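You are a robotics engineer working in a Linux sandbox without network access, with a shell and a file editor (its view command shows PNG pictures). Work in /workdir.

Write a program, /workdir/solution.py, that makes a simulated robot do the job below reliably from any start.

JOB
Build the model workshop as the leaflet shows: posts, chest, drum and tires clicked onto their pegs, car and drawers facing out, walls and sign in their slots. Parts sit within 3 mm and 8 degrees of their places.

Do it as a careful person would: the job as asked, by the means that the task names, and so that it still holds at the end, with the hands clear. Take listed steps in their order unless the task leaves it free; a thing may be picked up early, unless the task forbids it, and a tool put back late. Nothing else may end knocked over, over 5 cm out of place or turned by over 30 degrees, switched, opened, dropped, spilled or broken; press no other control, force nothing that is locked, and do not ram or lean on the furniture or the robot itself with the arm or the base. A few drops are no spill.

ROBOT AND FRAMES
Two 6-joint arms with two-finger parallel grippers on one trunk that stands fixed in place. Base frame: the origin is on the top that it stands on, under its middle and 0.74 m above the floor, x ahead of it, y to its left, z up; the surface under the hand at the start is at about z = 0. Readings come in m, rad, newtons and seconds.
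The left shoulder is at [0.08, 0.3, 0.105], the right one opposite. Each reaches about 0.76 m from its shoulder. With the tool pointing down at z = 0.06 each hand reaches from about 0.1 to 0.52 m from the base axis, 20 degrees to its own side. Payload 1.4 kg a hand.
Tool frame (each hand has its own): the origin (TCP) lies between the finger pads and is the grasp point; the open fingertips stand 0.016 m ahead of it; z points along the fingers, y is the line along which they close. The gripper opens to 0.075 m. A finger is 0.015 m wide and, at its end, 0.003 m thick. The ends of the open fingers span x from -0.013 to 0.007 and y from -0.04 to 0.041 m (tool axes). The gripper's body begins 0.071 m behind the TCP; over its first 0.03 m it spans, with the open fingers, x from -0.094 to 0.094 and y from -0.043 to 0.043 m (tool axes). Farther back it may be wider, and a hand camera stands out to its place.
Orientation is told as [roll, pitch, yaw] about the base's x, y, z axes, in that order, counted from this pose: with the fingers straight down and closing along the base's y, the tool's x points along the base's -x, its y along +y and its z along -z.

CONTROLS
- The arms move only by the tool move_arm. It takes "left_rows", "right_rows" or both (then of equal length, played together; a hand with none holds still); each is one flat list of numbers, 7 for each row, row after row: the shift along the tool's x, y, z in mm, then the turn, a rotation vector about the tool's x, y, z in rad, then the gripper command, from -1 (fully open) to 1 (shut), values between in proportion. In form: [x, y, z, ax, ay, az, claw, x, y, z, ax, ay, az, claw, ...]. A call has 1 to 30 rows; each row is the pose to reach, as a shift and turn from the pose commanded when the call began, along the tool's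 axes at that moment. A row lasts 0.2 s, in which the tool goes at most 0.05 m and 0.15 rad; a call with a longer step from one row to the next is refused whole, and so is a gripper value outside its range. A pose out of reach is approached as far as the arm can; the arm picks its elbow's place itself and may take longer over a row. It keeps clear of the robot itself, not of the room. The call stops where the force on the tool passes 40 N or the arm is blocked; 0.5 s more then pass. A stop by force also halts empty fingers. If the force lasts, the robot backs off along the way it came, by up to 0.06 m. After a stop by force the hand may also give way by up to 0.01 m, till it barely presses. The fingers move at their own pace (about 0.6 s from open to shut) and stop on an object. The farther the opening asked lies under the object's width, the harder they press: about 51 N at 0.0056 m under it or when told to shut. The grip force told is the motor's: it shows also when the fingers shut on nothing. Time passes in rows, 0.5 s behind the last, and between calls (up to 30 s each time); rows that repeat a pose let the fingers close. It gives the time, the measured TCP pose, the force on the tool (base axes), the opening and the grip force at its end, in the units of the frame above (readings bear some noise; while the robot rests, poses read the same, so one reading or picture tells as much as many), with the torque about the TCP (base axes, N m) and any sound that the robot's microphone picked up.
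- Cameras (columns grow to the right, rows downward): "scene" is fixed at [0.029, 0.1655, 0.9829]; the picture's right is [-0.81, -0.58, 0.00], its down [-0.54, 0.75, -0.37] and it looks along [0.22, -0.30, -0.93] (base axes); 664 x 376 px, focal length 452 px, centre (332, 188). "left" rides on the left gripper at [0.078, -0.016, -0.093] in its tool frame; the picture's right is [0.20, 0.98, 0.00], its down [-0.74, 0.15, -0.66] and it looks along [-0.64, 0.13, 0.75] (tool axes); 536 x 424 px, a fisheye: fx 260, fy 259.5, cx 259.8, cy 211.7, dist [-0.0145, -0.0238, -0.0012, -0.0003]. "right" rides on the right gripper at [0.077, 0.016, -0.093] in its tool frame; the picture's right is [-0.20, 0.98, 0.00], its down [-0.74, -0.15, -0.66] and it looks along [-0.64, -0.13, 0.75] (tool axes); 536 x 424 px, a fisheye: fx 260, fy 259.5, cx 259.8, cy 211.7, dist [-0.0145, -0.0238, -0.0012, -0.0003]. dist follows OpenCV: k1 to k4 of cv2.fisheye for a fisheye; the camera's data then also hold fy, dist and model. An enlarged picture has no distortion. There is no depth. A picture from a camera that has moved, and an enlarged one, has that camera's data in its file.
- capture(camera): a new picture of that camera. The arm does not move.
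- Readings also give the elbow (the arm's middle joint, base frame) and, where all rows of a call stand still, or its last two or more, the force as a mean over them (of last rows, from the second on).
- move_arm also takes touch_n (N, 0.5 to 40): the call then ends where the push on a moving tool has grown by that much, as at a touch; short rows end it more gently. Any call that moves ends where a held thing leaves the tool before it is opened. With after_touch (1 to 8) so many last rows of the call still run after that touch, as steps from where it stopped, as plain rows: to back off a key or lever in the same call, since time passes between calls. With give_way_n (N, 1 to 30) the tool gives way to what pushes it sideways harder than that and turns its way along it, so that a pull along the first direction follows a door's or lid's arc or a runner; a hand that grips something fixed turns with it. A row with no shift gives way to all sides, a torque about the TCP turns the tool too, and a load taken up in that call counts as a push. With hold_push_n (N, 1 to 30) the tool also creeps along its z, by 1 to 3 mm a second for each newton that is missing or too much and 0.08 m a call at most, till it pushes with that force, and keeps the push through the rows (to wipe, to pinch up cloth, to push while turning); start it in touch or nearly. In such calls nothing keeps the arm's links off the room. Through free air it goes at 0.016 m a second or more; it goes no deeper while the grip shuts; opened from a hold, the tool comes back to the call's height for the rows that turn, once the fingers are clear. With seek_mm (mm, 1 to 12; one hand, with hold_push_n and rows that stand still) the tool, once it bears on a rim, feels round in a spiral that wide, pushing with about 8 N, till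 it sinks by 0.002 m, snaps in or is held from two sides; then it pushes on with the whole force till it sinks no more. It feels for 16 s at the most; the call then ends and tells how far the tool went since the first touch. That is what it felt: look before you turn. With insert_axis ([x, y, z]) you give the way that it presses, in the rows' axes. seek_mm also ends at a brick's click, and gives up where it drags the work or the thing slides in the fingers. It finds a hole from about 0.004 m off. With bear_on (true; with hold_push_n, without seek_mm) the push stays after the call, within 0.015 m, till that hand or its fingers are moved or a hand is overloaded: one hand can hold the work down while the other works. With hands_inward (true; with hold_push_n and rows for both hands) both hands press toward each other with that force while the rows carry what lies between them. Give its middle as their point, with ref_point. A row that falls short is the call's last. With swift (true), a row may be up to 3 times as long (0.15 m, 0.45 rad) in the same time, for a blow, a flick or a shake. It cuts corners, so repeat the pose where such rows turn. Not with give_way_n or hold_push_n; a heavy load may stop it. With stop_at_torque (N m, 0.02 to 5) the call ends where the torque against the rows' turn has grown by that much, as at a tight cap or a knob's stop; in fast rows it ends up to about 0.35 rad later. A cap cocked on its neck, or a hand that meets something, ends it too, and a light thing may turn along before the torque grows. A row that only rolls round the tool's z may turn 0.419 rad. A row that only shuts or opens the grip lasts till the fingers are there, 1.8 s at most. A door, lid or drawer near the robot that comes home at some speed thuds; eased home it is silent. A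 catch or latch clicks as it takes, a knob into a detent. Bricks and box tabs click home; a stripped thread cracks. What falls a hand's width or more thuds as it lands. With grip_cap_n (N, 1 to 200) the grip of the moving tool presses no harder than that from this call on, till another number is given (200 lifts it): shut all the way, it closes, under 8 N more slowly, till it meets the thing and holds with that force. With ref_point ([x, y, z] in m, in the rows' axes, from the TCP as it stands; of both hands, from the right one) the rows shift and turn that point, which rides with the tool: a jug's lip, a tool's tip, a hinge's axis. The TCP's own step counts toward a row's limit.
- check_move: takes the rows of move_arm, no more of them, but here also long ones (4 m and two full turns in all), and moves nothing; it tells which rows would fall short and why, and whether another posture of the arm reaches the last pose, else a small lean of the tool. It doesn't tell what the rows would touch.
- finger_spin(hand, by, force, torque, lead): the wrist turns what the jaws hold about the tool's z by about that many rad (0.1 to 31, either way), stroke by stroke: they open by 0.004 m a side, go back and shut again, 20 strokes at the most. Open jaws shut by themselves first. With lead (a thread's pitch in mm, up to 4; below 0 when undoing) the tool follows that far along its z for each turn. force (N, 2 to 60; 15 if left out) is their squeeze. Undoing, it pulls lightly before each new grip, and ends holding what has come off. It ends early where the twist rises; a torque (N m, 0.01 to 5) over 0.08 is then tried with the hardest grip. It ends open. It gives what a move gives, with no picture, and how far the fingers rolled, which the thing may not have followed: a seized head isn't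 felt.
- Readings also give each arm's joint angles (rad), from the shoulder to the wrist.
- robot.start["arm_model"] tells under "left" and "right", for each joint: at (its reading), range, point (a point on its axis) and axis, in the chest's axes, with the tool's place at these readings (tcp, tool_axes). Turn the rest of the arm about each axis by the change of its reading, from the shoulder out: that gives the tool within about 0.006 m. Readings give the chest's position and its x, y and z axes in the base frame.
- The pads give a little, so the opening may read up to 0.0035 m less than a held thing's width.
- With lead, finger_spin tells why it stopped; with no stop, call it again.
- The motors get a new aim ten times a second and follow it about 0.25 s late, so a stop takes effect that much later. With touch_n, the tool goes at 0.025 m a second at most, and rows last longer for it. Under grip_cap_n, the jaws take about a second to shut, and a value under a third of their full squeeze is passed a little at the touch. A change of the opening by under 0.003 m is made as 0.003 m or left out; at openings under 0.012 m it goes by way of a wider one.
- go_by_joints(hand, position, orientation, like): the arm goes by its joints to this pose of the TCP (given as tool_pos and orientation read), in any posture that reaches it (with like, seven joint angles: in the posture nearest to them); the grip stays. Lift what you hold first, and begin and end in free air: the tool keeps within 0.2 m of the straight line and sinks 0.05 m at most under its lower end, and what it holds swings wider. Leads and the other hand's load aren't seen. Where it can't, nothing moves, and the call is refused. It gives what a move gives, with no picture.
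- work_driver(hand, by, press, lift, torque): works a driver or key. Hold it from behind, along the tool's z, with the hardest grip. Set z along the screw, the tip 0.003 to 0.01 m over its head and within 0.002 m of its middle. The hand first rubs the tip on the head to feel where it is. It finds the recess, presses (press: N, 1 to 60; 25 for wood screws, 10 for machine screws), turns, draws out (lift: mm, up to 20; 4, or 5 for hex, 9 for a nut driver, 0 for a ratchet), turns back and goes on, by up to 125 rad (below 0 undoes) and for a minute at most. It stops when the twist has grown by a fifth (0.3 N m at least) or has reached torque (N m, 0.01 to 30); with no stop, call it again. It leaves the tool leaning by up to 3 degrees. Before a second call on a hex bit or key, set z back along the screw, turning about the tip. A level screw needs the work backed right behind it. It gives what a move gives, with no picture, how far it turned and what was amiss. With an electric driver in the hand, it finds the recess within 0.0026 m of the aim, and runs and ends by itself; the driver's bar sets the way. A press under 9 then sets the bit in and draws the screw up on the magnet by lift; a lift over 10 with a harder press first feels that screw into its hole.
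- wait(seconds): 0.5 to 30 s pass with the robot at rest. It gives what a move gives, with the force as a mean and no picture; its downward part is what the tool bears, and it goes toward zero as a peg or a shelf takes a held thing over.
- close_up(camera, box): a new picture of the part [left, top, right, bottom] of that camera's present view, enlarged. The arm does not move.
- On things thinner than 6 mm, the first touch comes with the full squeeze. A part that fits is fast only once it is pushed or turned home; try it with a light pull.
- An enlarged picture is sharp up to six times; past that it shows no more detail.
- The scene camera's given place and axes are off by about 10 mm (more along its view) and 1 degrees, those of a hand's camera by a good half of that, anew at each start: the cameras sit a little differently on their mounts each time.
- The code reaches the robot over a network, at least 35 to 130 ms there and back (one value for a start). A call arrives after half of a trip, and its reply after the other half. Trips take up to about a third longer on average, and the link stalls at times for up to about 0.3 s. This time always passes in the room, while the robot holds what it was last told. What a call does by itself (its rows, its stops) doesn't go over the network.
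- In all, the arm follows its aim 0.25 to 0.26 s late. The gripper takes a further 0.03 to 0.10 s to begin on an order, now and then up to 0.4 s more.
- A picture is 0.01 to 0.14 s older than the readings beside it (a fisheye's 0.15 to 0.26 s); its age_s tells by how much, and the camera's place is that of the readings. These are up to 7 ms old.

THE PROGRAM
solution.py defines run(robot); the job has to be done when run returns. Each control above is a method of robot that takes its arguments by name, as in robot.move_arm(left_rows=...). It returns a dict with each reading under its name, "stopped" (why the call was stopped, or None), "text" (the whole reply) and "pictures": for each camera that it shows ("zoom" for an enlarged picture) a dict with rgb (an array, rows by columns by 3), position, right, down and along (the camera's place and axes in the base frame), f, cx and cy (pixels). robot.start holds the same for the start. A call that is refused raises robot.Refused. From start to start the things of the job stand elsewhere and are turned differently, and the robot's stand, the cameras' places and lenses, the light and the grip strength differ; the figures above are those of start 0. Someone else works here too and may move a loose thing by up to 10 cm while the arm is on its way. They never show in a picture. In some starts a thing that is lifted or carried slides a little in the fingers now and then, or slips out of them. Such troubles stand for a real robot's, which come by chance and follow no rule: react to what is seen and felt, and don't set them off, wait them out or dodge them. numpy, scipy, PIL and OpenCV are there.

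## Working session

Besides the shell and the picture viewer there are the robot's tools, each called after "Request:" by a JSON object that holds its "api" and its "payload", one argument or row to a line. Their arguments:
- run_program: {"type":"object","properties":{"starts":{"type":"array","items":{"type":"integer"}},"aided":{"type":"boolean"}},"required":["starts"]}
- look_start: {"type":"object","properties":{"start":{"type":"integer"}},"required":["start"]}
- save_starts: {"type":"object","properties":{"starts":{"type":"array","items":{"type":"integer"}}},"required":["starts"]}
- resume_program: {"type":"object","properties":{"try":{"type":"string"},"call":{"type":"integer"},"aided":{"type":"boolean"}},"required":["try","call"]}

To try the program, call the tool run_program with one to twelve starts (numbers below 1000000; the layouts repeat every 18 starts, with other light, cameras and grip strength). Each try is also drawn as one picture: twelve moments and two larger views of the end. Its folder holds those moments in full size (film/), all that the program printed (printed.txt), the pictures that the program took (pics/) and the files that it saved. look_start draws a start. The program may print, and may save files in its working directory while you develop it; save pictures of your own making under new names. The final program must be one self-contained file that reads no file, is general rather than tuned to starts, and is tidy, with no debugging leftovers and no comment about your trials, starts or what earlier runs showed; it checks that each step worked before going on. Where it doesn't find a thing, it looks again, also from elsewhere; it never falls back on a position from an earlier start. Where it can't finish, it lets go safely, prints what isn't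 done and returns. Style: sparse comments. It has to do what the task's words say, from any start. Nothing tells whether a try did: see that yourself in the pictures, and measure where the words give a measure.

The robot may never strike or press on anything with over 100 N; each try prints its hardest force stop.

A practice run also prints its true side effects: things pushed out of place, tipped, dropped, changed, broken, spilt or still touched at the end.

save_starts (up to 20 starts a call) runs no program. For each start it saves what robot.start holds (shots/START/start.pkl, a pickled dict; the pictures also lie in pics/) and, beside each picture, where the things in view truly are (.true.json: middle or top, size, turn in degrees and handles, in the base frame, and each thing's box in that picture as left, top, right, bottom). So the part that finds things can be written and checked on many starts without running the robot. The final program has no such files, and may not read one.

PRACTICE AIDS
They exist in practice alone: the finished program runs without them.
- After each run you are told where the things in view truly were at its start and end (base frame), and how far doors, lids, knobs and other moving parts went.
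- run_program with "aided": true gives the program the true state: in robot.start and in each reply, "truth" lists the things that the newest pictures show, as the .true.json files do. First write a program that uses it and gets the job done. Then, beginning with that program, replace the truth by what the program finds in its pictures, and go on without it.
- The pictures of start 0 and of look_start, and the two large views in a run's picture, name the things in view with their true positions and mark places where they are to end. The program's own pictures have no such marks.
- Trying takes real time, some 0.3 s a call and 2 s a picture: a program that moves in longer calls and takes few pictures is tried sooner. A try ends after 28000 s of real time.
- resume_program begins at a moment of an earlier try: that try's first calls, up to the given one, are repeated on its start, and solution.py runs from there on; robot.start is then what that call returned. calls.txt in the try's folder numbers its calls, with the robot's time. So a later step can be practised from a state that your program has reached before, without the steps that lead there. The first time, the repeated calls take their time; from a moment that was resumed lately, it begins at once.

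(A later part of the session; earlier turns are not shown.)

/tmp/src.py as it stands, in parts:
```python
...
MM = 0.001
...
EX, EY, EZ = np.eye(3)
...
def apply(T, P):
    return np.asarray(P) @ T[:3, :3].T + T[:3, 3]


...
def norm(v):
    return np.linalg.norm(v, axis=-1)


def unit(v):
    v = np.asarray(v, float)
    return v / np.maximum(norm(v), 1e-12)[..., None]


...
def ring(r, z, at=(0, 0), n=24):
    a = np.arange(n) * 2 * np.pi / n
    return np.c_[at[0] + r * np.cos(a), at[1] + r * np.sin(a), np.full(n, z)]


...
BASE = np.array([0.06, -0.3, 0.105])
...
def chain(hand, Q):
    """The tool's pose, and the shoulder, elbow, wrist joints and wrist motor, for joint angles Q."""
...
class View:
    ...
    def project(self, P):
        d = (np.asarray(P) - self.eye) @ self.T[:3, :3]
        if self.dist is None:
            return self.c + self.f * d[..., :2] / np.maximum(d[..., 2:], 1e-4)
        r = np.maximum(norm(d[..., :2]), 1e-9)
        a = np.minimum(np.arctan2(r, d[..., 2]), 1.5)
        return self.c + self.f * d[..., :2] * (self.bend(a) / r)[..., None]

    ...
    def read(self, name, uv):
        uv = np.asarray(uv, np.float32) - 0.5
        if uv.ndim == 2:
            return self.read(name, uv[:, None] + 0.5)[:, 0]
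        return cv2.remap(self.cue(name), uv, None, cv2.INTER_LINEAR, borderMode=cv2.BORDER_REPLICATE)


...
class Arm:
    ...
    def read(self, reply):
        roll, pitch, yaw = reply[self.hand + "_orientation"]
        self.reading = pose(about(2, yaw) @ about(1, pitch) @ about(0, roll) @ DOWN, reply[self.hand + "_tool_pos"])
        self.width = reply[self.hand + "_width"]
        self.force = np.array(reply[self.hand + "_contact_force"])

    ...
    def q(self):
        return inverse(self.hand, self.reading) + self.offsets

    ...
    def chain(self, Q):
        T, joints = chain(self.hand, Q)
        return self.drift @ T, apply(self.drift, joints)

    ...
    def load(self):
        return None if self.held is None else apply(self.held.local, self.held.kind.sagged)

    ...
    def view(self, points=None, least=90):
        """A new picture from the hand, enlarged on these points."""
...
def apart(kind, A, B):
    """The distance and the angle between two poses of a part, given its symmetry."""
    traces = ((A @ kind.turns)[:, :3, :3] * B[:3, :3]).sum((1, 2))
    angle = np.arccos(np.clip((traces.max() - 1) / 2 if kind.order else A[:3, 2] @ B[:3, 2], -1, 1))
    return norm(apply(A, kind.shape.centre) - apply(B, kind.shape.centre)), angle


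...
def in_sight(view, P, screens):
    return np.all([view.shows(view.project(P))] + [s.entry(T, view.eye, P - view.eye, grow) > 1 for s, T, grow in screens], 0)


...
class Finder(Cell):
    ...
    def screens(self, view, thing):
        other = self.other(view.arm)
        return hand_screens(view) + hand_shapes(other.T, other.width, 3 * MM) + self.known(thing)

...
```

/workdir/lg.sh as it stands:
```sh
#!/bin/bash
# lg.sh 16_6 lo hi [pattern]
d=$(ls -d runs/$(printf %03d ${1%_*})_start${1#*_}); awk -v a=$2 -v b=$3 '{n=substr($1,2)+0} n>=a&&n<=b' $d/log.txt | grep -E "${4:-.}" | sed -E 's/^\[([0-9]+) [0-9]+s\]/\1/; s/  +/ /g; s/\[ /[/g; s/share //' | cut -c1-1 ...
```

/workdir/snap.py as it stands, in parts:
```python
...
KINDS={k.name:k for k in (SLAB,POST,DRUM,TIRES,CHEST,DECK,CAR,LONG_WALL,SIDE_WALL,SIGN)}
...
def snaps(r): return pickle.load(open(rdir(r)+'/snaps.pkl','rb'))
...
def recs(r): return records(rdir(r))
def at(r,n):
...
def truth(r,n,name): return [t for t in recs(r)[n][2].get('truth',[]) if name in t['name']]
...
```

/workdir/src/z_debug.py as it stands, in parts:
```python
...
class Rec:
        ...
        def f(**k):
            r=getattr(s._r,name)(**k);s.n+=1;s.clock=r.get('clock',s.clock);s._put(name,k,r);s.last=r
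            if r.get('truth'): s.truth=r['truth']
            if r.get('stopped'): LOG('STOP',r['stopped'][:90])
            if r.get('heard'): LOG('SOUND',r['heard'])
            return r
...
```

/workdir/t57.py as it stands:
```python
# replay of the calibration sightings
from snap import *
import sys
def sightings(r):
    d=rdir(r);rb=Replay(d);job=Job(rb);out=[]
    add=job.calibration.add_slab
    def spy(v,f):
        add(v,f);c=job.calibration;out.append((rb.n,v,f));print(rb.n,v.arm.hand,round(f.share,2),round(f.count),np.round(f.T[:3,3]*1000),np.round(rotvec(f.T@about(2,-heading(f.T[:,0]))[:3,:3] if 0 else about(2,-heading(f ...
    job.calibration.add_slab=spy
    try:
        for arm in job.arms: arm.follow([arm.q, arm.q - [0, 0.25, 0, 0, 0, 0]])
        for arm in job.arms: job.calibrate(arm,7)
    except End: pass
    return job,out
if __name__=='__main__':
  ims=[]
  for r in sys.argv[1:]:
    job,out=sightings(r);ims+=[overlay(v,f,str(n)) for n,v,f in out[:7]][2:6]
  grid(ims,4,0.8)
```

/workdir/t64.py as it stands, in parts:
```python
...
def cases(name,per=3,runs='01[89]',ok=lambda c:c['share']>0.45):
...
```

View /workdir/v/a.png

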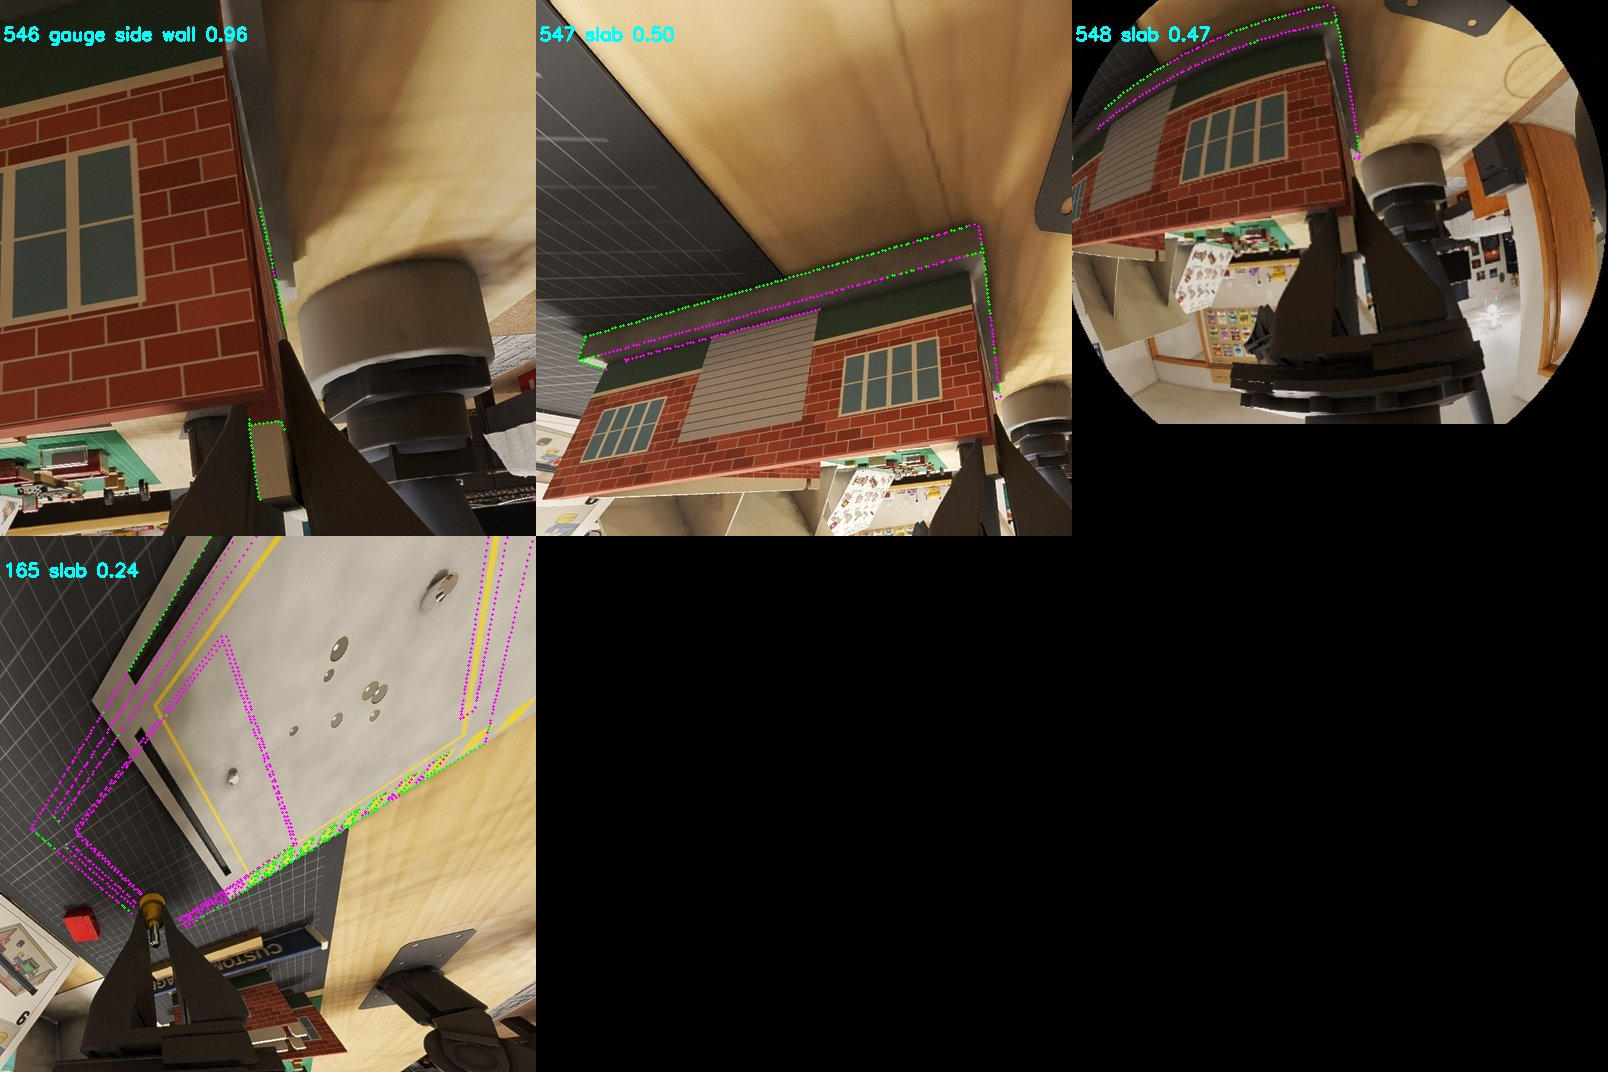

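```bash
cd /workdir && cat rep.py | head -30; cat build.sh py; cat > t67.py <<'E'
from snap import *
import re,glob,sys
def end_face(view,kind,T,screens):
    eye=apply(inv(T),view.eye);h=kind.shape.hi[2]/MM
    top=eye[2]>0;z=h*top
    sq=abs(unit(eye-z*MM*EZ)[2])
    out=[]
    for rs in ((0.8,1.6),(5.8,6.8)):
        P=apply(T,np.vstack([ring(r,z,n=16) for r in rs])*MM)
        ok=in_sight(view,P,screens)
        out.append(np.median(view.read("hsv",view.project(P))[ok,2]) if ok.mean()>0.6 else np.nan)
    return top,sq,out
res=[]
for d in sorted(glob.glob('runs/01[789]_*')):
    r=str(int(d[5:8]))+'_'+d.split('start')[1]
    try: cases=pickle.load(open(d+'/cases.pkl','rb'));snaps(r)
    except Exception: continue
    L=open(d+'/log.txt').read().split('\n')
    for name in ('drum','tires'):
        ns=[];done=0
        for l in L:
            m=re.match(r'\[(\d+) \d+s\] (first|more|identified) '+name+r'(.*)',l)
            if not m: continue
            if m[2]=='first': ns=[int(m[1])]
            elif m[2]=='more': ns.append(int(m[1]))
            else:
                v=[float(x) for x in re.findall(r'-?\d+\.?\d*',m[3])]
                if v[0]<25 or done: continue
                done=1
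                nx=min(k for k in snaps(r) if k>ns[-1]);T0=[t[1] for t in snaps(r)[nx]['things'] if t[0]==name][0]
                for n in ns:
                    cs=[c for c in cases if c['n']==n and c['kind']==name and apart(KINDS[name],c['found'],T0)[1]<0.3]
                    if not cs: continue
                    c=max(cs,key=lambda c:c['share']);job,view=at(r,n)
                    top,sq,(a,b)=end_face(view,KINDS[name],c['found'],job.screens(view,None))
                    if sq>0.2: res.append((name,bool(top),round(sq,2),round(float(np.log((a+.03)/(b+.03))),2),r,n))
for name in ('drum','tires'):
    for top in (0,1): print(name,top,sorted([(x[3],x[2]) for x in res if x[:2]==(name,top)]))
E
./py t67.py
```

```text
from dev import *
def records(d):
    return pickle.load(open(d+'/rec.pkl','rb'))
import json
import functools
@functools.cache
def picmap(d):
    calls=[int(l.split()[0]) for l in open(d+'/calls.txt') if l.split()[-1] in('capture','close_up')]
    files=sorted((f for f in glob.glob(d+'/pics/*.png') if '/000_' not in f),key=lambda f:int(f.split('/')[-1].split('_')[0]))
    if len(calls)!=len(files): print('pics',len(calls),len(files))
    return dict(zip(calls,files))
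def picfile(d,n):
    f=picmap(d)[n];p=json.load(open(f[:-3]+'json'));p['rgb']=cv2.imread(f)[:,:,::-1].copy();return p
def withpics(d,n,r):
    r=dict(r);r['pictures']={k:dict(p,rgb=cv2.imread(picmap(d)[n] if n else f'{d}/pics/000_{k}.png')[:,:,::-1].copy()) for k,p in r['pictures'].items()};return r
class End(BaseException): pass
class Replay:
    class Refused(Exception): pass
    replay=1
    def __init__(s,d,stop=None): s.d=d;s.R=records(d);s.n=0;s.start=withpics(d,0,s.R[0][2]);s.stop=stop or len(s.R)-1
    def __getattr__(s,name):
        def f(**k):
            if s.n>=s.stop: raise End()
            s.n+=1;nm,k0,r=s.R[s.n]
            if nm!=name: print('DIVERGED at',s.n,nm,name);raise End()
            return withpics(s.d,s.n,r)
        return f
def saved(d):
    V={}
    for name,x in pickle.load(open(d+'/views.pkl','rb')).items():
#!/bin/bash
# build.sh            -> final program;  build.sh dev [extra files] -> with the debugging layer
cd /workdir
if [ "$1" = dev ]; then shift; cat src/[a-y]_*.py src/z_debug.py "$@" > solution.py; else cat src/[a-y]_*.py | grep -v '^ *\(LOG\|SHOW\)(' > solution.py; fi
python3 -m py_compile solution.py && wc -l solution.py
#!/bin/bash
cd /workdir; export OMP_NUM_THREADS=1 OPENBLAS_NUM_THREADS=1 PYTHONPATH=/workdir:$PYTHONPATH; exec python3 "$@"
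drum 0 [(-0.98, 0.77), (-0.8, 0.76), (-0.75, 0.76), (-0.68, 0.78), (-0.67, 0.77), (-0.66, 0.75), (-0.59, 0.76), (-0.54, 0.46), (-0.54, 0.78), (-0.49, 0.84), (-0.45, 0.72), (-0.41, 0.45), (-0.4, 0.77), (-0.39, 0.38), (-0.38, 0.32), (-0.35, 0.74), (-0.35, 0.77), (-0.34, 0.76), (-0.33, 0.65), (-0.28, 0.7), (-0.27, 0.26), (-0.26, 0.78), (-0.19, 0.82), (-0.15, 0.77), (-0.04, 0.43)]
drum 1 [(-0.14, 0.76), (-0.06, 0.74), (-0.06, 0.78), (-0.04, 0.58), (-0.02, 0.76), (-0.01, 0.56), (-0.0, 0.78), (0.01, 0.27), (0.01, 0.57), (0.03, 0.71)]
tires 0 []
tires 1 [(0.95, 1.0), (0.99, 1.0), (1.03, 1.0), (1.04, 0.99), (1.11, 1.0), (1.14, 0.99), (1.14, 1.0), (1.16, 1.0), (1.17, 1.0), (1.18, 0.99), (1.2, 1.0), (1.2, 1.0), (1.21, 1.0), (1.21, 1.0), (1.23, 1.0), (1.26, 1.0), (1.27, 1.0), (1.31, 0.97), (1.31, 0.99), (1.35, 1.0), (1.42, 0.99), (1.43, 1.0), (1.6, 1.0)]
```

```bash
cd /workdir && cat > t68.py <<'E'
from snap import *
import re,glob
F=[];Z=[]
for d in sorted(glob.glob('runs/01[89]_*')):
    r=str(int(d[5:8]))+'_'+d.split('start')[1]
    R=recs(r);L=open(d+'/log.txt').read().split('\n');f=[]
    for l in L:
        m=re.match(r'\[(\d+) \d+s\] shut (.*)',l)
        if m and int(m[1])<900:
            n=int(m[1]);h='left' if 'left_rows' in R[n][1] else 'right'
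            x=norm(np.array(R[n-1][2][h+'_contact_force']));f.append(x)
            if x>10: print(r,n,np.round(R[n-1][2][h+'_contact_force'],0),m[2])
    F+=f
print(np.percentile(F,[50,80,90,95,98]))
E
./py t68.py
```

```text
18_11 384 [-4. -1. 10.] 12.6 [-0.8   0.15  0.19 -0.11 -0.12  0.26]
18_23 126 [ 4. -8. 15.] 12.8 [-0.51 -0.39  0.93 -0.03 -0.11 -0.05]
18_26 102 [-2.  8. 10.] 12.5 [-0.08  2.15  0.57 -0.33 -0.16  0.28]
18_6 160 [ 3. -2. 10.] 12.8 [-0.82  0.18  0.52  0.16 -0.41 -0.15]
18_6 626 [ 0.  1. 20.] 16.1 [-0.99 -3.4   0.33  0.53 -0.28  0.13]
18_6 641 [ 3.  1. 22.] 16.1 [-1.31 -2.68  0.25  0.9  -0.42 -0.31]
18_6 656 [ 1.  0. 22.] 15.9 [-0.38 -2.64  0.32  0.64 -0.24 -0.32]
18_6 673 [ 0.  0. 24.] 16.4 [-1.26 -3.62  0.23  0.93 -0.26 -0.3 ]
18_6 695 [ 0.  2. 14.] 15.2 [ 2.   -1.97 -0.22  0.62  0.41 -0.29]
18_6 710 [ 1.  1. 13.] 14.6 [ 1.61 -2.68 -0.11  0.46  0.64  0.  ]
18_6 725 [ 0.  0. 16.] 14.3 [-1.   -2.35  0.55  0.63  0.02 -0.  ]
18_6 788 [ 2.  0. 12.] 13.3 [-0.91 -1.31  0.32  0.38 -0.06 -0.09]
18_6 804 [-1.  1. 20.] 15.7 [ 0.3  -2.71  0.37  0.67 -0.12 -0.35]
18_6 820 [ 1.  1. 22.] 15.7 [-0.88 -2.48  0.12  0.82  0.12 -0.26]
18_6 835 [-0.  1. 18.] 15.2 [ 1.7  -2.74 -0.39  0.6   0.07 -0.24]
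18_6 849 [-2.  3. 14.] 14.7 [ 4.55 -2.35 -0.81  0.46  1.2  -0.22]
18_6 866 [-1.  2. 20.] 15.7 [ 1.8  -2.92 -0.02  0.75  0.38 -0.36]
18_6 890 [-3. -0. 21.] 16.1 [ 1.72 -3.06 -0.54  0.75  0.17 -0.4 ]
19_20 480 [-3. -3. 27.] 0.0 [-2.14  0.19  1.19  0.13 -0.59  0.2 ]
[ 1.962  3.164  4.901  8.822 18.721]
```

```bash
cd /workdir && cat t58.py | head -40; cat > t69.py <<'E'
from snap import *
for r in ('19_20','19_44'):
    R=recs(r)
    for n in sorted(snaps(r))[:16]:
        s=snaps(r)[n];q=s['q'];h=s['hand']
        j=chain('right',q)[1][3]-BASE
        print(r,n,h,q.round(2),np.round(np.array(R[n-1][2].get(h+'_joint angles',q))-q,2),round(norm(j[:2]),3))
E
./py t69.py; grep -h -B3 "farther than" runs/019*/log.txt | head -8 | cut -c1-200
```

```text
from t57 import *
import io,contextlib
def cal(r):
    with contextlib.redirect_stdout(io.StringIO()): job,out=sightings(r)
    return job,out
if __name__=='__main__':
  D={}
  for r in sys.argv[1:]:
    job,out=cal(r);c=job.calibration
    for _ in range(3): c.adopt(*c.solve([]))
    res=np.array([dd(delta(c.slab,a.forward(q+a.offsets)@a.mount@X)) for a,q,X,w in c.sights]);chi=[round(norm(w@delta(c.slab,a.forward(q+a.offsets)@a.mount@X))**2) for a,q,X,w in c.sights]
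    t=truth(r,0,'slab')[0]
    print(r,round(c.misfit),'prior',round(norm(c.x/c.PRIOR)**2),chi,'slab err',np.round((c.slab[:2,3]-t['centre'][:2])*1000,1),'rms',res.std(0).round(1))
    print('   ',(c.x/c.PRIOR)[:18].round(1));print('   ',(c.x/c.PRIOR)[18:].round(1))
[1891 2822s] MISSED drum 5
[1891 2822s]    miss [-0.74  2.1   4.33 -0.74  2.1   4.33] [-0.13 -2.85 -0.6 ] [-1.6  0.8 14.4]
[1892 2823s] TROUBLE the drum does not go into its place
[1893 2825s] TROUBLE row 13 steps farther than a row can; nothing moved
[1893 2825s] ==== drum right seat 0.1 (0, 29) (0, 29) tilt 6
[1893 2825s] TROUBLE row 15 steps farther than a row can; nothing moved
[1893 2825s] ==== drum right seat 0.1 (0, 29) (0, 29) tilt 6
[1893 2825s] TROUBLE row 20 steps farther than a row can; nothing movedTraceback (most recent call last):
  File "/workdir/t69.py", line 7, in <module>
    print(r,n,h,q.round(2),np.round(np.array(R[n-1][2].get(h+'_joint angles',q))-q,2),round(norm(j[:2]),3))
                                    ~~~~~~~~~~~~~~~~~~~~~~~~~~~~~~~~~~~~~~~~~~~~^~
ValueError: operands could not be broadcast together with shapes (7,) (6,) 
```

```bash
cd /workdir && cat > t69.py <<'E'
from snap import *
for r in ('19_20','19_44'):
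    R=recs(r)
    for n in sorted(snaps(r))[:15]:
        s=snaps(r)[n];q=s['q'];h=s['hand']
        j=chain('right',q)[1][3]-BASE
        a=R[n-1][2].get(h+'_joint angles')
        if q[1]<-0.4: print(r,n,h,q.round(2),a and np.round(a,2),round(norm(j[:2]),3))
R=recs('19_20');print(R[1893][2]['right_joint angles'],R[1893][2]['right_tool_pos'],R[1893][2]['text'][:300])
E
./py t69.py; ./py t58.py 19_20 19_44 | grep prior;  ./lg.sh 19_20 1893 1899
```

```text
19_20 8 left [ 1.55 -0.84  2.49  1.04  2.18 -1.47] [ 1.55 -0.84  0.    2.49  1.04  2.18 -1.47] 0.105
19_20 17 left [ 1.38 -0.99  2.34  1.23  2.03  1.54] [ 1.37 -0.99  0.    2.34  1.23  2.03  1.54] 0.064
19_20 25 right [ 1.14 -0.64  2.17  0.86  1.42 -1.04] [ 1.14 -0.65  0.    2.17  0.86  1.42 -1.04] 0.155
19_20 26 right [ 1.14 -0.64  2.17  0.86  1.42 -1.04] None 0.155
19_20 30 right [ 1.37 -0.66  2.24  0.89  1.92 -1.84] [ 1.37 -0.66  0.    2.24  0.89  1.92 -1.84] 0.151
19_20 34 right [ 1.87 -0.76  2.4   0.93  2.19 -1.51] [ 1.87 -0.76  0.    2.4   0.92  2.19 -1.51] 0.127
19_44 17 left [ 0.54 -0.46  2.05  1.16  1.3   1.87] [ 0.54 -0.46  0.    2.05  1.16  1.3   1.87] 0.178
19_44 21 left [ 0.93 -0.74  2.28  1.03  1.69  1.9 ] [ 0.93 -0.74  0.    2.28  1.03  1.69  1.9 ] 0.126
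19_44 26 right [ 0.96 -0.68  2.26  0.92  1.62 -1.37] [ 0.96 -0.68  0.    2.26  0.92  1.61 -1.38] 0.144
[1.126, 0.532, 0.0, 1.262, 1.243, 1.515, -0.182] [0.2257, 0.051, 0.0926] clock: 2824.8
left_tool_pos: [0.1216, 0.1133, 0.1089]
left_orientation: [-0.482, -0.566, 0.047]
left_contact_force: [0.4, -0.5, 1.2]
left_torque: [0.02, 0.01, -0.03]
left_width: 0.0747
left_gripper_force: 0.0
left_joint angles: [1.428, -0.846, 0.0, 2.505, 0.888, 2.012, 1.196]
left_elbow: [0.035, 0.4
19_20 358 prior 36 [5, 10, 37, 38, 63, 133, 7, 1, 5, 4, 0, 2, 1, 3] slab err [-3.2  0.8] rms [2.  1.2 0.5 0.2 0.3 0.2]
19_44 96 prior 19 [2, 15, 5, 16, 3, 18, 7, 1, 2, 1, 1, 0, 1, 2] slab err [-1.7  0.5] rms [0.9 0.4 0.6 0.2 0.2 0.1]
1893 TROUBLE row 13 steps farther than a row can; nothing moved
1893 ==== drum right seat 0.1 (0, 29) (0, 29) tilt 6
1893 TROUBLE row 15 steps farther than a row can; nothing moved
1893 ==== drum right seat 0.1 (0, 29) (0, 29) tilt 6
1893 TROUBLE row 20 steps farther than a row can; nothing moved
1893 ==== drum right seat 0.1 (0, 29) (0, 29) tilt 6
1896 gauge drum 0.77 n 132 [0.01 0.06 0.05 -0.25 -0.07 -0.04] 1
1897 slab 0.90 n 666 [0.01 -0.45 -0.07 0.1 0.15 -0.1 ]
1897 miss [1.23 0.62 28.28 1.23 0.62 28.28] [-0.08 -0.23 -0.01] [1. 4.1 1.9]
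```

```bash
cd /workdir && ./lg.sh 19_29 835 925 "miss|MISS|HOME|TROUBLE|====|light|eased|gauge" | cut -c1-130 | head -70
```

```text
835 gauge sign 0.90 n 174 [-0.61 -0.04 0.1 0.18 -2.22 -0.15] 2
836 eased
836 miss [3.71 -0.56 4.82 3.67 -0.28 0.49] [-0.1 1.13 0.07] [-1.7 3.1 13.6]
840 gauge sign 0.90 n 168 [-0.01 0.01 -0.48 0.11 -1.36 0.01] 1
841 eased
841 miss [0.98 -0.22 4.18 0.96 -0.51 1.26] [0.17 0.76 -0.07] [-1.7 2.3 22.1]
841 MISSED sign 0
841 miss [0.98 -0.22 4.18 0.96 -0.51 1.26] [0.17 0.76 -0.07] [-1.7 2.3 22.1]
843 gauge sign 0.92 n 171 [0.17 -0.01 -0.22 0.1 -0.39 -0.05] 1
844 miss [-2.16 -0.41 6.94 -2.26 -0.47 0.39] [0.86 1.71 -0.03] [-1. 2.7 0.7]
847 gauge sign 0.91 n 178 [0.59 -0.01 -0.04 0.05 -0.45 0. ] 1
848 miss [-1.41 1.02 16.5 -1.45 0.46 12.59] [0.37 1.02 -0.15] [0.4 -0.3 -0.6]
852 gauge sign 0.89 n 175 [0.6 -0.02 0.1 0.05 -0.59 0.01] 1
853 miss [0.8 0.25 14.88 0.79 0.23 13.5 ] [0. 0.36 -0.01] [1. -0.1 -0.3]
854 light
854 miss [-0.08 -0.42 4.18 -0.1 -0.16 1.98] [-0.41 0.57 0.07] [0.9 -2.5 7.4]
858 gauge sign 0.92 n 162 [-0.24 -0.01 -0.08 0.13 -2.24 -0.01] 1
859 eased
859 miss [1.18 -0.54 6.44 1.08 -0.74 -0.21] [0.1 1.73 -0.05] [0. 0.7 13.8]
863 gauge sign 0.93 n 155 [-0.49 0. -0.22 0.09 -3.06 -0.05] 1
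864 eased
864 miss [2.84 -0.32 6.24 2.76 -0.74 0.52] [-0.12 1.49 -0.11] [0.3 -1.4 20.3]
868 gauge sign 0.95 n 150 [-0.36 0.01 -0.41 0.1 -1.26 0.05] 1
869 eased
869 miss [-0.95 -0.4 5.56 -0.99 -0.81 1.88] [-0.23 0.96 -0.11] [-0.8 0.5 24.6]
869 MISSED sign 1
869 miss [-0.95 -0.4 5.56 -0.99 -0.81 1.88] [-0.23 0.96 -0.11] [-0.8 0.5 24.6]
871 gauge sign 0.91 n 154 [0.19 0.01 -0.24 0.04 -0.07 0.01] 1
872 miss [-1.39 -0.3 6.66 -1.45 -0.57 1.59] [0.53 1.32 -0.07] [-1.5 2.6 8.5]
877 gauge sign 0.93 n 158 [0.49 -0.1 0.82 0.14 -0.06 -0.21] 1
878 miss [-1.66 -0.4 13.15 -1.67 2.15 12.48] [0.07 0.18 0.66] [-0.5 -3.7 0.8]
888 gauge sign 0.94 n 159 [0.15 -0.02 0.09 0.05 -0.34 -0.06] 1
889 miss [1.2 0.79 14.25 1.18 0.81 11.63] [0.15 0.68 0. ] [0.3 -3.6 -0.6]
893 gauge sign 0.95 n 161 [0.17 -0.01 -0.07 0.04 -0.17 -0.07] 1
894 miss [0.64 -0.66 14.65 0.64 0.33 14.42] [-0.16 0.06 0.26] [0.1 2.5 -1.5]
895 light
895 miss [0.67 -0.34 3.52 0.66 0.65 4.65] [-0.37 -0.29 0.26] [-0.5 -1.1 6.5]
899 gauge sign 0.92 n 144 [0.66 -0.02 0.43 0.07 -2.3 -0.09] 1
900 eased
900 miss [4.9 -0.08 6.52 4.86 0.46 2.2 ] [-0.29 1.12 0.14] [-0.6 -0.9 16.6]
900 MISSED sign 2
900 miss [4.9 -0.08 6.52 4.86 0.46 2.2 ] [-0.29 1.12 0.14] [-0.6 -0.9 16.6]
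902 gauge sign 0.93 n 188 [-0.3 -0.01 -0.35 0.12 -1.06 -0.1 ] 1
903 miss [0.13 0.71 12.12 -0.2 0.45 0.15] [0.38 3.12 -0.08] [0.4 1.7 1.2]
903 TROUBLE the sign sits badly in the fingers
904 ==== sign left seat 1.8 (0, 33) (0, 33) tilt 18
907 gauge sign 0.92 n 197 [0.1 -0.07 0.7 0.24 0.16 0.1 ] 1
908 miss [0.35 0.66 21.56 0.35 -0.76 21.46] [0.28 0.03 -0.37] [-0.4 0.9 -1.4]
910 gauge sign 0.91 n 194 [-0.03 -0.08 0.6 0.31 0.3 0.06] 1
911 miss [0.42 -0.23 14.7 0.41 0.96 16.97] [-0.06 -0.59 0.31] [-1.6 0.1 0.1]
919 gauge sign 0.91 n 195 [-0.22 0.02 -0.15 0.23 -0.26 0.23] 1
920 miss [-0.47 0.19 13.75 -0.47 0.44 12.87] [0.04 0.23 0.07] [-0.2 -1. -0.6]
921 light
921 miss [1.4 -0.07 2.63 1.39 0.22 3.68] [0.38 -0.27 0.08] [0.8 -0.8 6.9]
925 gauge sign 0.92 n 177 [-0.28 -0.05 0.64 0.18 -1.48 0.12] 1
```

```bash
cd /workdir && cat tt.py; cat > t70.py <<'E'
from snap import *
import re,glob,sys
name,tn=sys.argv[1],sys.argv[2]
for d in sorted(glob.glob('runs/'+sys.argv[3]+'_*')):
    r=str(int(d[5:8]))+'_'+d.split('start')[1]
    R=recs(r);L=open(d+'/log.txt').read().split('\n');on=False;out=[]
    for i,l in enumerate(L):
        if '====' in l: on=f'==== {name} ' in l and ' seat ' in l
        m=re.match(r'\[(\d+) \d+s\] (light|eased)',l)
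        if on and m:
            n=int(m[1]);v=[float(x) for x in re.findall(r'-?\d+\.?\d*',L[i+1].split('miss')[-1])]
            if len(v)<6: continue
            t=[x for k in (n,n+1,n-1,n-2) for x in truth(r,k,tn)]
            out.append(f"{m[2][0]}{n}:{v[2]:.1f},{v[5]:.1f} F{v[-1]:.0f} t{t[0]['centre'][2]*1000:.0f}" if t else f"{m[2][0]}{n}:{v[2]:.1f},{v[5]:.1f} F{v[-1]:.0f}")
        if on and 'HOME' in l: out.append('H')
    print(r,' | '.join(out[:7]))
E
./py t70.py sign sign '01[89]'
```

```text
from snap import *
# tt.py run lo hi name : truth trace
r,lo,hi,name=sys.argv[1],int(sys.argv[2]),int(sys.argv[3]),sys.argv[4];R=recs(r);last=None
for k in range(lo,min(hi+1,len(R))):
    nm,a,x=R[k];hs=[kk[:-5] for kk in a if kk.endswith('rows')]
    t=[(np.round(np.multiply(q['centre'],1000)).astype(int).tolist(),round(q['yaw']),q['tilt']) for q in truth(r,k,name)]
    if len(sys.argv)>5 and t==last: continue
    last=t
    s=f"{hs[0][0]}{len(a[hs[0]+'_rows'])//7} {np.round(np.multiply(x[hs[0]+'_tool_pos'],1000))} w{x[hs[0]+'_width']*1000:.1f} F{np.round(x[hs[0]+'_contact_force'])}" if hs else nm
    print(k,s,(x.get('stopped') or '')[:25],*t[:2],x.get('heard') or '')
18_11 l860:-0.7,0.7 F7 t100 | e865:-2.3,3.0 F5 t100 | e870:-1.1,0.8 F5 t100 | H | l900:7.0,3.3 F6 t106 | e905:6.5,2.3 F22 t105 | e910:0.4,3.5 F25 t105
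18_12 l652:1.6,-1.1 F7 t100 | e657:1.3,-2.4 F5 t100 | H
18_13 
18_15 l914:-0.2,3.4 F3 t100 | e919:0.5,3.3 F3 t100 | e923:-0.0,4.3 F4 t100 | e928:0.1,0.2 F9 t100 | H
18_16 l725:-1.4,-1.9 F5 t100 | e729:-0.9,0.7 F-2 t100 | H
18_17 l1245:1.1,-1.4 F6 t100 | e1248:2.0,-0.5 F2 t100 | H
18_21 l686:1.5,-2.8 F6 t100 | e691:3.4,1.4 F2 t102 | e694:3.7,-2.8 F3 t100 | e698:2.6,-2.9 F6 t100 | H
18_22 l1063:-2.0,2.1 F6 t100 | e1068:0.5,2.5 F6 t100 | e1072:-0.6,3.3 F3 t100 | e1077:-2.6,3.6 F13 t100 | l1095:-0.8,1.3 F7 t100 | e1099:-0.6,2.9 F0 t100 | H
18_23 l851:-2.0,-4.6 F1 t100 | e856:2.1,4.6 F-0 t104 | e860:-0.9,5.0 F-2 t101 | e865:2.0,1.0 F2 t100 | l880:0.1,5.9 F2 t100 | e885:0.9,5.0 F14 t100 | e890:0.1,2.6 F22 t100
18_26 
18_6 
18_9 l677:-1.2,0.0 F6 t100 | e682:0.5,2.5 F0 t100 | H | l732:2.0,0.8 F7 t100 | e737:1.7,1.4 F8 t100 | H
19_18 l823:-1.5,-2.8 F6 t100 | e828:0.5,0.1 F1 t101 | H
19_19 l613:-2.0,-0.4 F6 t100 | e618:1.7,-0.8 F-0 t101 | H
19_20 l4840:1.2,-0.1 F6 t100 | e4843:4.5,4.4 F3 t100 | e4848:4.5,4.6 F24 t99 | e4853:-1.3,1.6 F26 t99 | l4871:1.2,-0.6 F7 t100 | e4876:2.0,-0.2 F2 t100 | l4893:-1.1,0.1 F3 t100
19_24 l843:-0.5,1.8 F4 t100 | e848:0.7,4.5 F3 t100 | e853:1.6,2.6 F16 t100 | e858:3.6,2.8 F24 t99 | l881:2.9,2.0 F8 t100 | e885:1.7,3.6 F17 t100 | e890:5.0,0.6 F24 t100
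19_25 l772:1.8,-3.1 F7 t100 | e777:1.2,-1.5 F6 t100 | e782:-1.4,-0.4 F1 t100 | H
19_28 l720:4.7,-3.4 F7 t100 | e725:4.6,-1.6 F2 t100 | e729:8.3,-3.6 F12 t100 | e734:7.3,-4.5 F14 t100 | l771:-0.6,-0.3 F7 t100 | e774:0.2,-0.6 F5 t100 | H
19_29 l825:3.3,0.5 F7 t99 | e830:4.8,-0.5 F9 t99 | e836:4.8,0.5 F14 t100 | e841:4.2,1.3 F22 t99 | l854:4.2,2.0 F7 t99 | e859:6.4,-0.2 F14 t99 | e864:6.2,0.5 F20 t99
19_31 l553:-2.9,-0.9 F8 t100 | e557:-2.1,2.6 F-1 t101 | H
19_32 l675:-4.4,-0.1 F6 t100 | e678:0.4,0.4 F4 t102 | H
19_39 l683:-1.9,4.9 F2 t100 | e687:-2.0,4.3 F9 t100 | e691:-1.7,3.8 F8 t100 | e694:-1.1,4.3 F8 t100 | l716:-0.2,4.0 F7 t100 | e721:-0.6,5.2 F6 t100 | e726:-2.0,5.3 F17 t100
19_44 
19_47 l651:1.3,-2.1 F6 t100 | e656:0.7,0.5 F3 t100 | H
```

```bash
cd /workdir && ./py t70.py car coupe '01[89]' | cut -c1-150; ./py t70.py deck deck '01[89]'| cut -c1-150; ./py t70.py 'long wall' long '01[89]'| cut -c1-180
```

```text
18_11 l506:-1.3,-1.3 F4 t66 | e508:-1.1,-1.1 F4 t66 | H
18_12 l276:-0.7,-0.7 F4 t65 | e278:-0.5,-0.5 F4 t65 | H
18_13 l335:1.4,1.4 F4 t66 | e337:2.2,2.2 F4 t66 | H | l372:0.0,0.0 F3 t65 | e374:-0.2,-0.2 F3 t65 | H
18_15 l367:-1.4,-1.4 F7 t66 | e369:-1.0,-1.0 F7 t66 | H | l397:-0.5,-0.5 F6 t65 | e399:0.1,0.1 F6 t65 | H
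18_16 l292:-0.9,-0.9 F6 t65 | e294:0.2,0.2 F6 t65 | H
18_17 l314:0.1,0.1 F7 t65 | e316:-1.1,-1.1 F7 t65 | H
18_21 l309:-1.1,-1.1 F2 t65 | e311:-0.5,-0.5 F2 t65 | H
18_22 l562:-0.8,-0.8 F4 t65 | e564:-0.5,-0.5 F4 t65 | e569:-0.4,-0.4 F1 t66 | H
18_23 l302:-1.7,-1.7 F4 t65 | e304:-1.5,-1.5 F4 t65 | H
18_26 l284:-1.1,-1.1 F4 t66 | e286:0.1,0.1 F4 t66 | e291:0.7,0.7 F-1 t66 | H
18_6 l279:-0.1,-0.1 F7 t65 | e281:0.1,0.1 F7 t65 | H
18_9 l355:-0.6,-0.6 F2 t66 | e357:-0.2,-0.2 F2 t66 | H
19_18 l258:-0.5,-0.5 F4 t65 | e260:-0.4,-0.4 F4 t65 | H
19_19 l252:-3.0,-3.0 F5 t65 | e254:-2.1,-2.1 F5 t65 | H
19_20 l458:-0.3,-0.3 F1 t65 | e460:0.1,0.1 F1 t65 | e465:0.2,0.2 F0 t65 | H
19_24 l287:-0.2,-0.2 F4 t66 | e289:-0.0,-0.0 F4 t66 | H | l543:-0.8,-0.8 F3 t66 | e545:-1.7,-1.7 F3 t66 | H
19_25 l349:1.9,1.9 F4 t69 | e351:2.5,2.5 F4 t69 | H
19_28 l279:-0.2,-0.2 F2 t65 | e281:-0.2,-0.2 F2 t65 | H
19_29 
19_31 
19_32 l292:-1.2,-1.2 F4 t66 | e294:-0.6,-0.6 F4 t66 | H
19_39 l272:-0.5,-0.5 F4 t65 | e274:-0.3,-0.3 F4 t65 | H
19_44 l248:-2.5,-2.5 F8 t66 | e250:-1.6,-1.6 F8 t66 | H
19_47 l282:-1.3,-1.3 F4 t66 | e284:-0.7,-0.7 F4 t66 | H
18_11 l474:-0.5,-0.2 F8 t49 | e477:1.7,0.2 F7 t49 | e481:1.1,1.1 F4 t50 | H
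18_12 l247:1.1,0.5 F5 t49 | e250:0.4,0.7 F6 t50 | H
18_13 l294:-0.8,-0.4 F5 t49 | e297:0.4,0.3 F5 t49 | H
18_15 l335:-0.4,-0.6 F6 t49 | e339:0.3,0.3 F5 t49 | H
18_16 l247:-0.3,-0.5 F9 t49 | e250:0.2,-0.1 F7 t49 | H
18_17 l279:-0.5,-0.8 F5 t49 | e283:0.5,0.4 F-1 t50 | H
18_21 l279:0.0,-0.1 F6 t49 | e283:0.3,-0.1 F0 t49 | H
18_22 l532:0.0,-0.3 F3 t49 | e535:0.3,0.4 F6 t49 | H
18_23 l270:-0.2,-0.6 F5 t50 | e273:-0.1,1.0 F3 t49 | e276:0.5,0.7 F1 t50 | H
18_26 l251:-0.2,-0.1 F6 t49 | e254:0.4,0.1 F4 t49 | H
18_6 l234:-0.2,-0.1 F5 t49 | e238:0.5,-0.4 F-1 t49 | H
18_9 l325:-0.3,-0.0 F6 t49 | e329:0.3,0.2 F-1 t49 | H
19_18 l232:-0.4,-0.3 F5 t49 | e235:0.2,0.3 F5 t49 | H
19_19 l220:-0.7,-1.1 F6 t49 | e224:1.1,0.6 F-2 t50 | H
19_20 l408:-0.2,-0.3 F4 t49 | e411:0.1,0.1 F5 t49 | H
19_24 l254:-0.8,-0.6 F4 t49 | e258:0.7,1.1 F-2 t50 | H
19_25 l301:-0.5,-0.5 F4 t49 | e305:0.2,-0.5 F3 t50 | H
19_28 l249:-0.2,-0.4 F8 t49 | e253:0.4,0.1 F2 t49 | H
19_29 
19_31 
19_32 l258:-0.6,-0.3 F8 t50 | e262:0.3,0.2 F2 t49 | H
19_39 l244:-0.5,-0.6 F6 t49 | e247:0.4,0.1 F-0 t49 | H
19_44 l219:-0.0,-0.3 F4 t49 | e223:0.5,0.5 F4 t49 | H
19_47 l246:-0.1,-0.3 F5 t49 | e249:0.5,0.7 F2 t50 | H
18_11 l691:1.4,0.9 F0 t57 | e696:1.0,2.0 F5 t57 | H
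18_12 l507:-0.2,-1.6 F6 t53 | e512:-0.2,-0.3 F-0 t53 | H
18_13 l619:-0.6,-1.3 F9 t53 | e624:0.7,0.9 F3 t53 | H
18_15 l628:6.9,5.7 F3 t59 | l680:7.4,5.5 F5 t59 | l711:2.5,2.2 F2 t56 | e715:-0.2,1.6 F2 t54 | H
18_16 l499:-0.1,-0.3 F3 t54 | e503:1.6,-1.0 F-0 t53 | H
18_17 l547:4.0,3.8 F5 t58 | e553:-3.2,7.7 F13 t58 | l571:-1.1,-3.6 F6 t53 | e575:-0.8,0.8 F-3 t55 | H
18_21 l542:0.6,-0.8 F3 t53 | e547:-0.2,-0.1 F-1 t53 | H
18_22 l898:-2.3,-1.9 F8 t53 | e903:1.6,0.5 F-2 t55 | H
18_23 l557:4.9,4.2 F7 t58 | e563:1.2,8.1 F13 t58 | l603:3.6,4.1 F2 t58 | e609:0.8,8.4 F16 t58 | l643:-0.8,-1.0 F4 t53 | e648:-1.0,-0.3 F-2 t53 | H
18_26 l517:-1.5,-2.2 F4 t53 | e521:0.2,-0.4 F-1 t54 | H
18_6 
18_9 l524:-0.4,-0.5 F7 t53 | e527:1.8,-0.8 F2 t53 | H
19_18 l673:-1.8,-2.0 F6 t53 | e678:1.4,1.3 F-2 t55 | H
19_19 l480:0.7,-0.1 F5 t53 | e484:1.0,-1.2 F3 t53 | H
19_20 l4593:0.4,-0.9 F5 t53 | e4597:1.0,1.3 F-0 t53 | H
19_24 l579:3.6,6.2 F5 t58 | e585:-4.0,1.9 F4 t53 | e590:3.1,-0.3 F4 t55 | H
19_25 l593:-0.4,-2.1 F8 t53 | e597:1.2,-0.2 F1 t54 | H
19_28 l562:7.9,7.9 F6 t62 | e568:0.7,0.4 F2 t53 | H
19_29 l477:-1.0,-1.2 F5 t53 | e482:-2.8,2.1 F0 t56 | H
19_31 l406:-1.2,-1.7 F8 t53 | e412:-0.9,-0.5 F3 t53 | H
19_32 l504:7.5,8.1 F2 t62 | e511:1.4,4.7 F2 t55 | e515:2.3,1.4 F3 t53 | H
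19_39 l517:3.8,4.9 F4 t58 | e524:4.3,0.1 F0 t55 | H
19_44 l450:0.4,-0.7 F7 t53 | e454:2.5,-1.9 F2 t53 | H
19_47 l507:-0.3,-1.7 F7 t53 | e512:-0.5,0.3 F2 t53 | H
```

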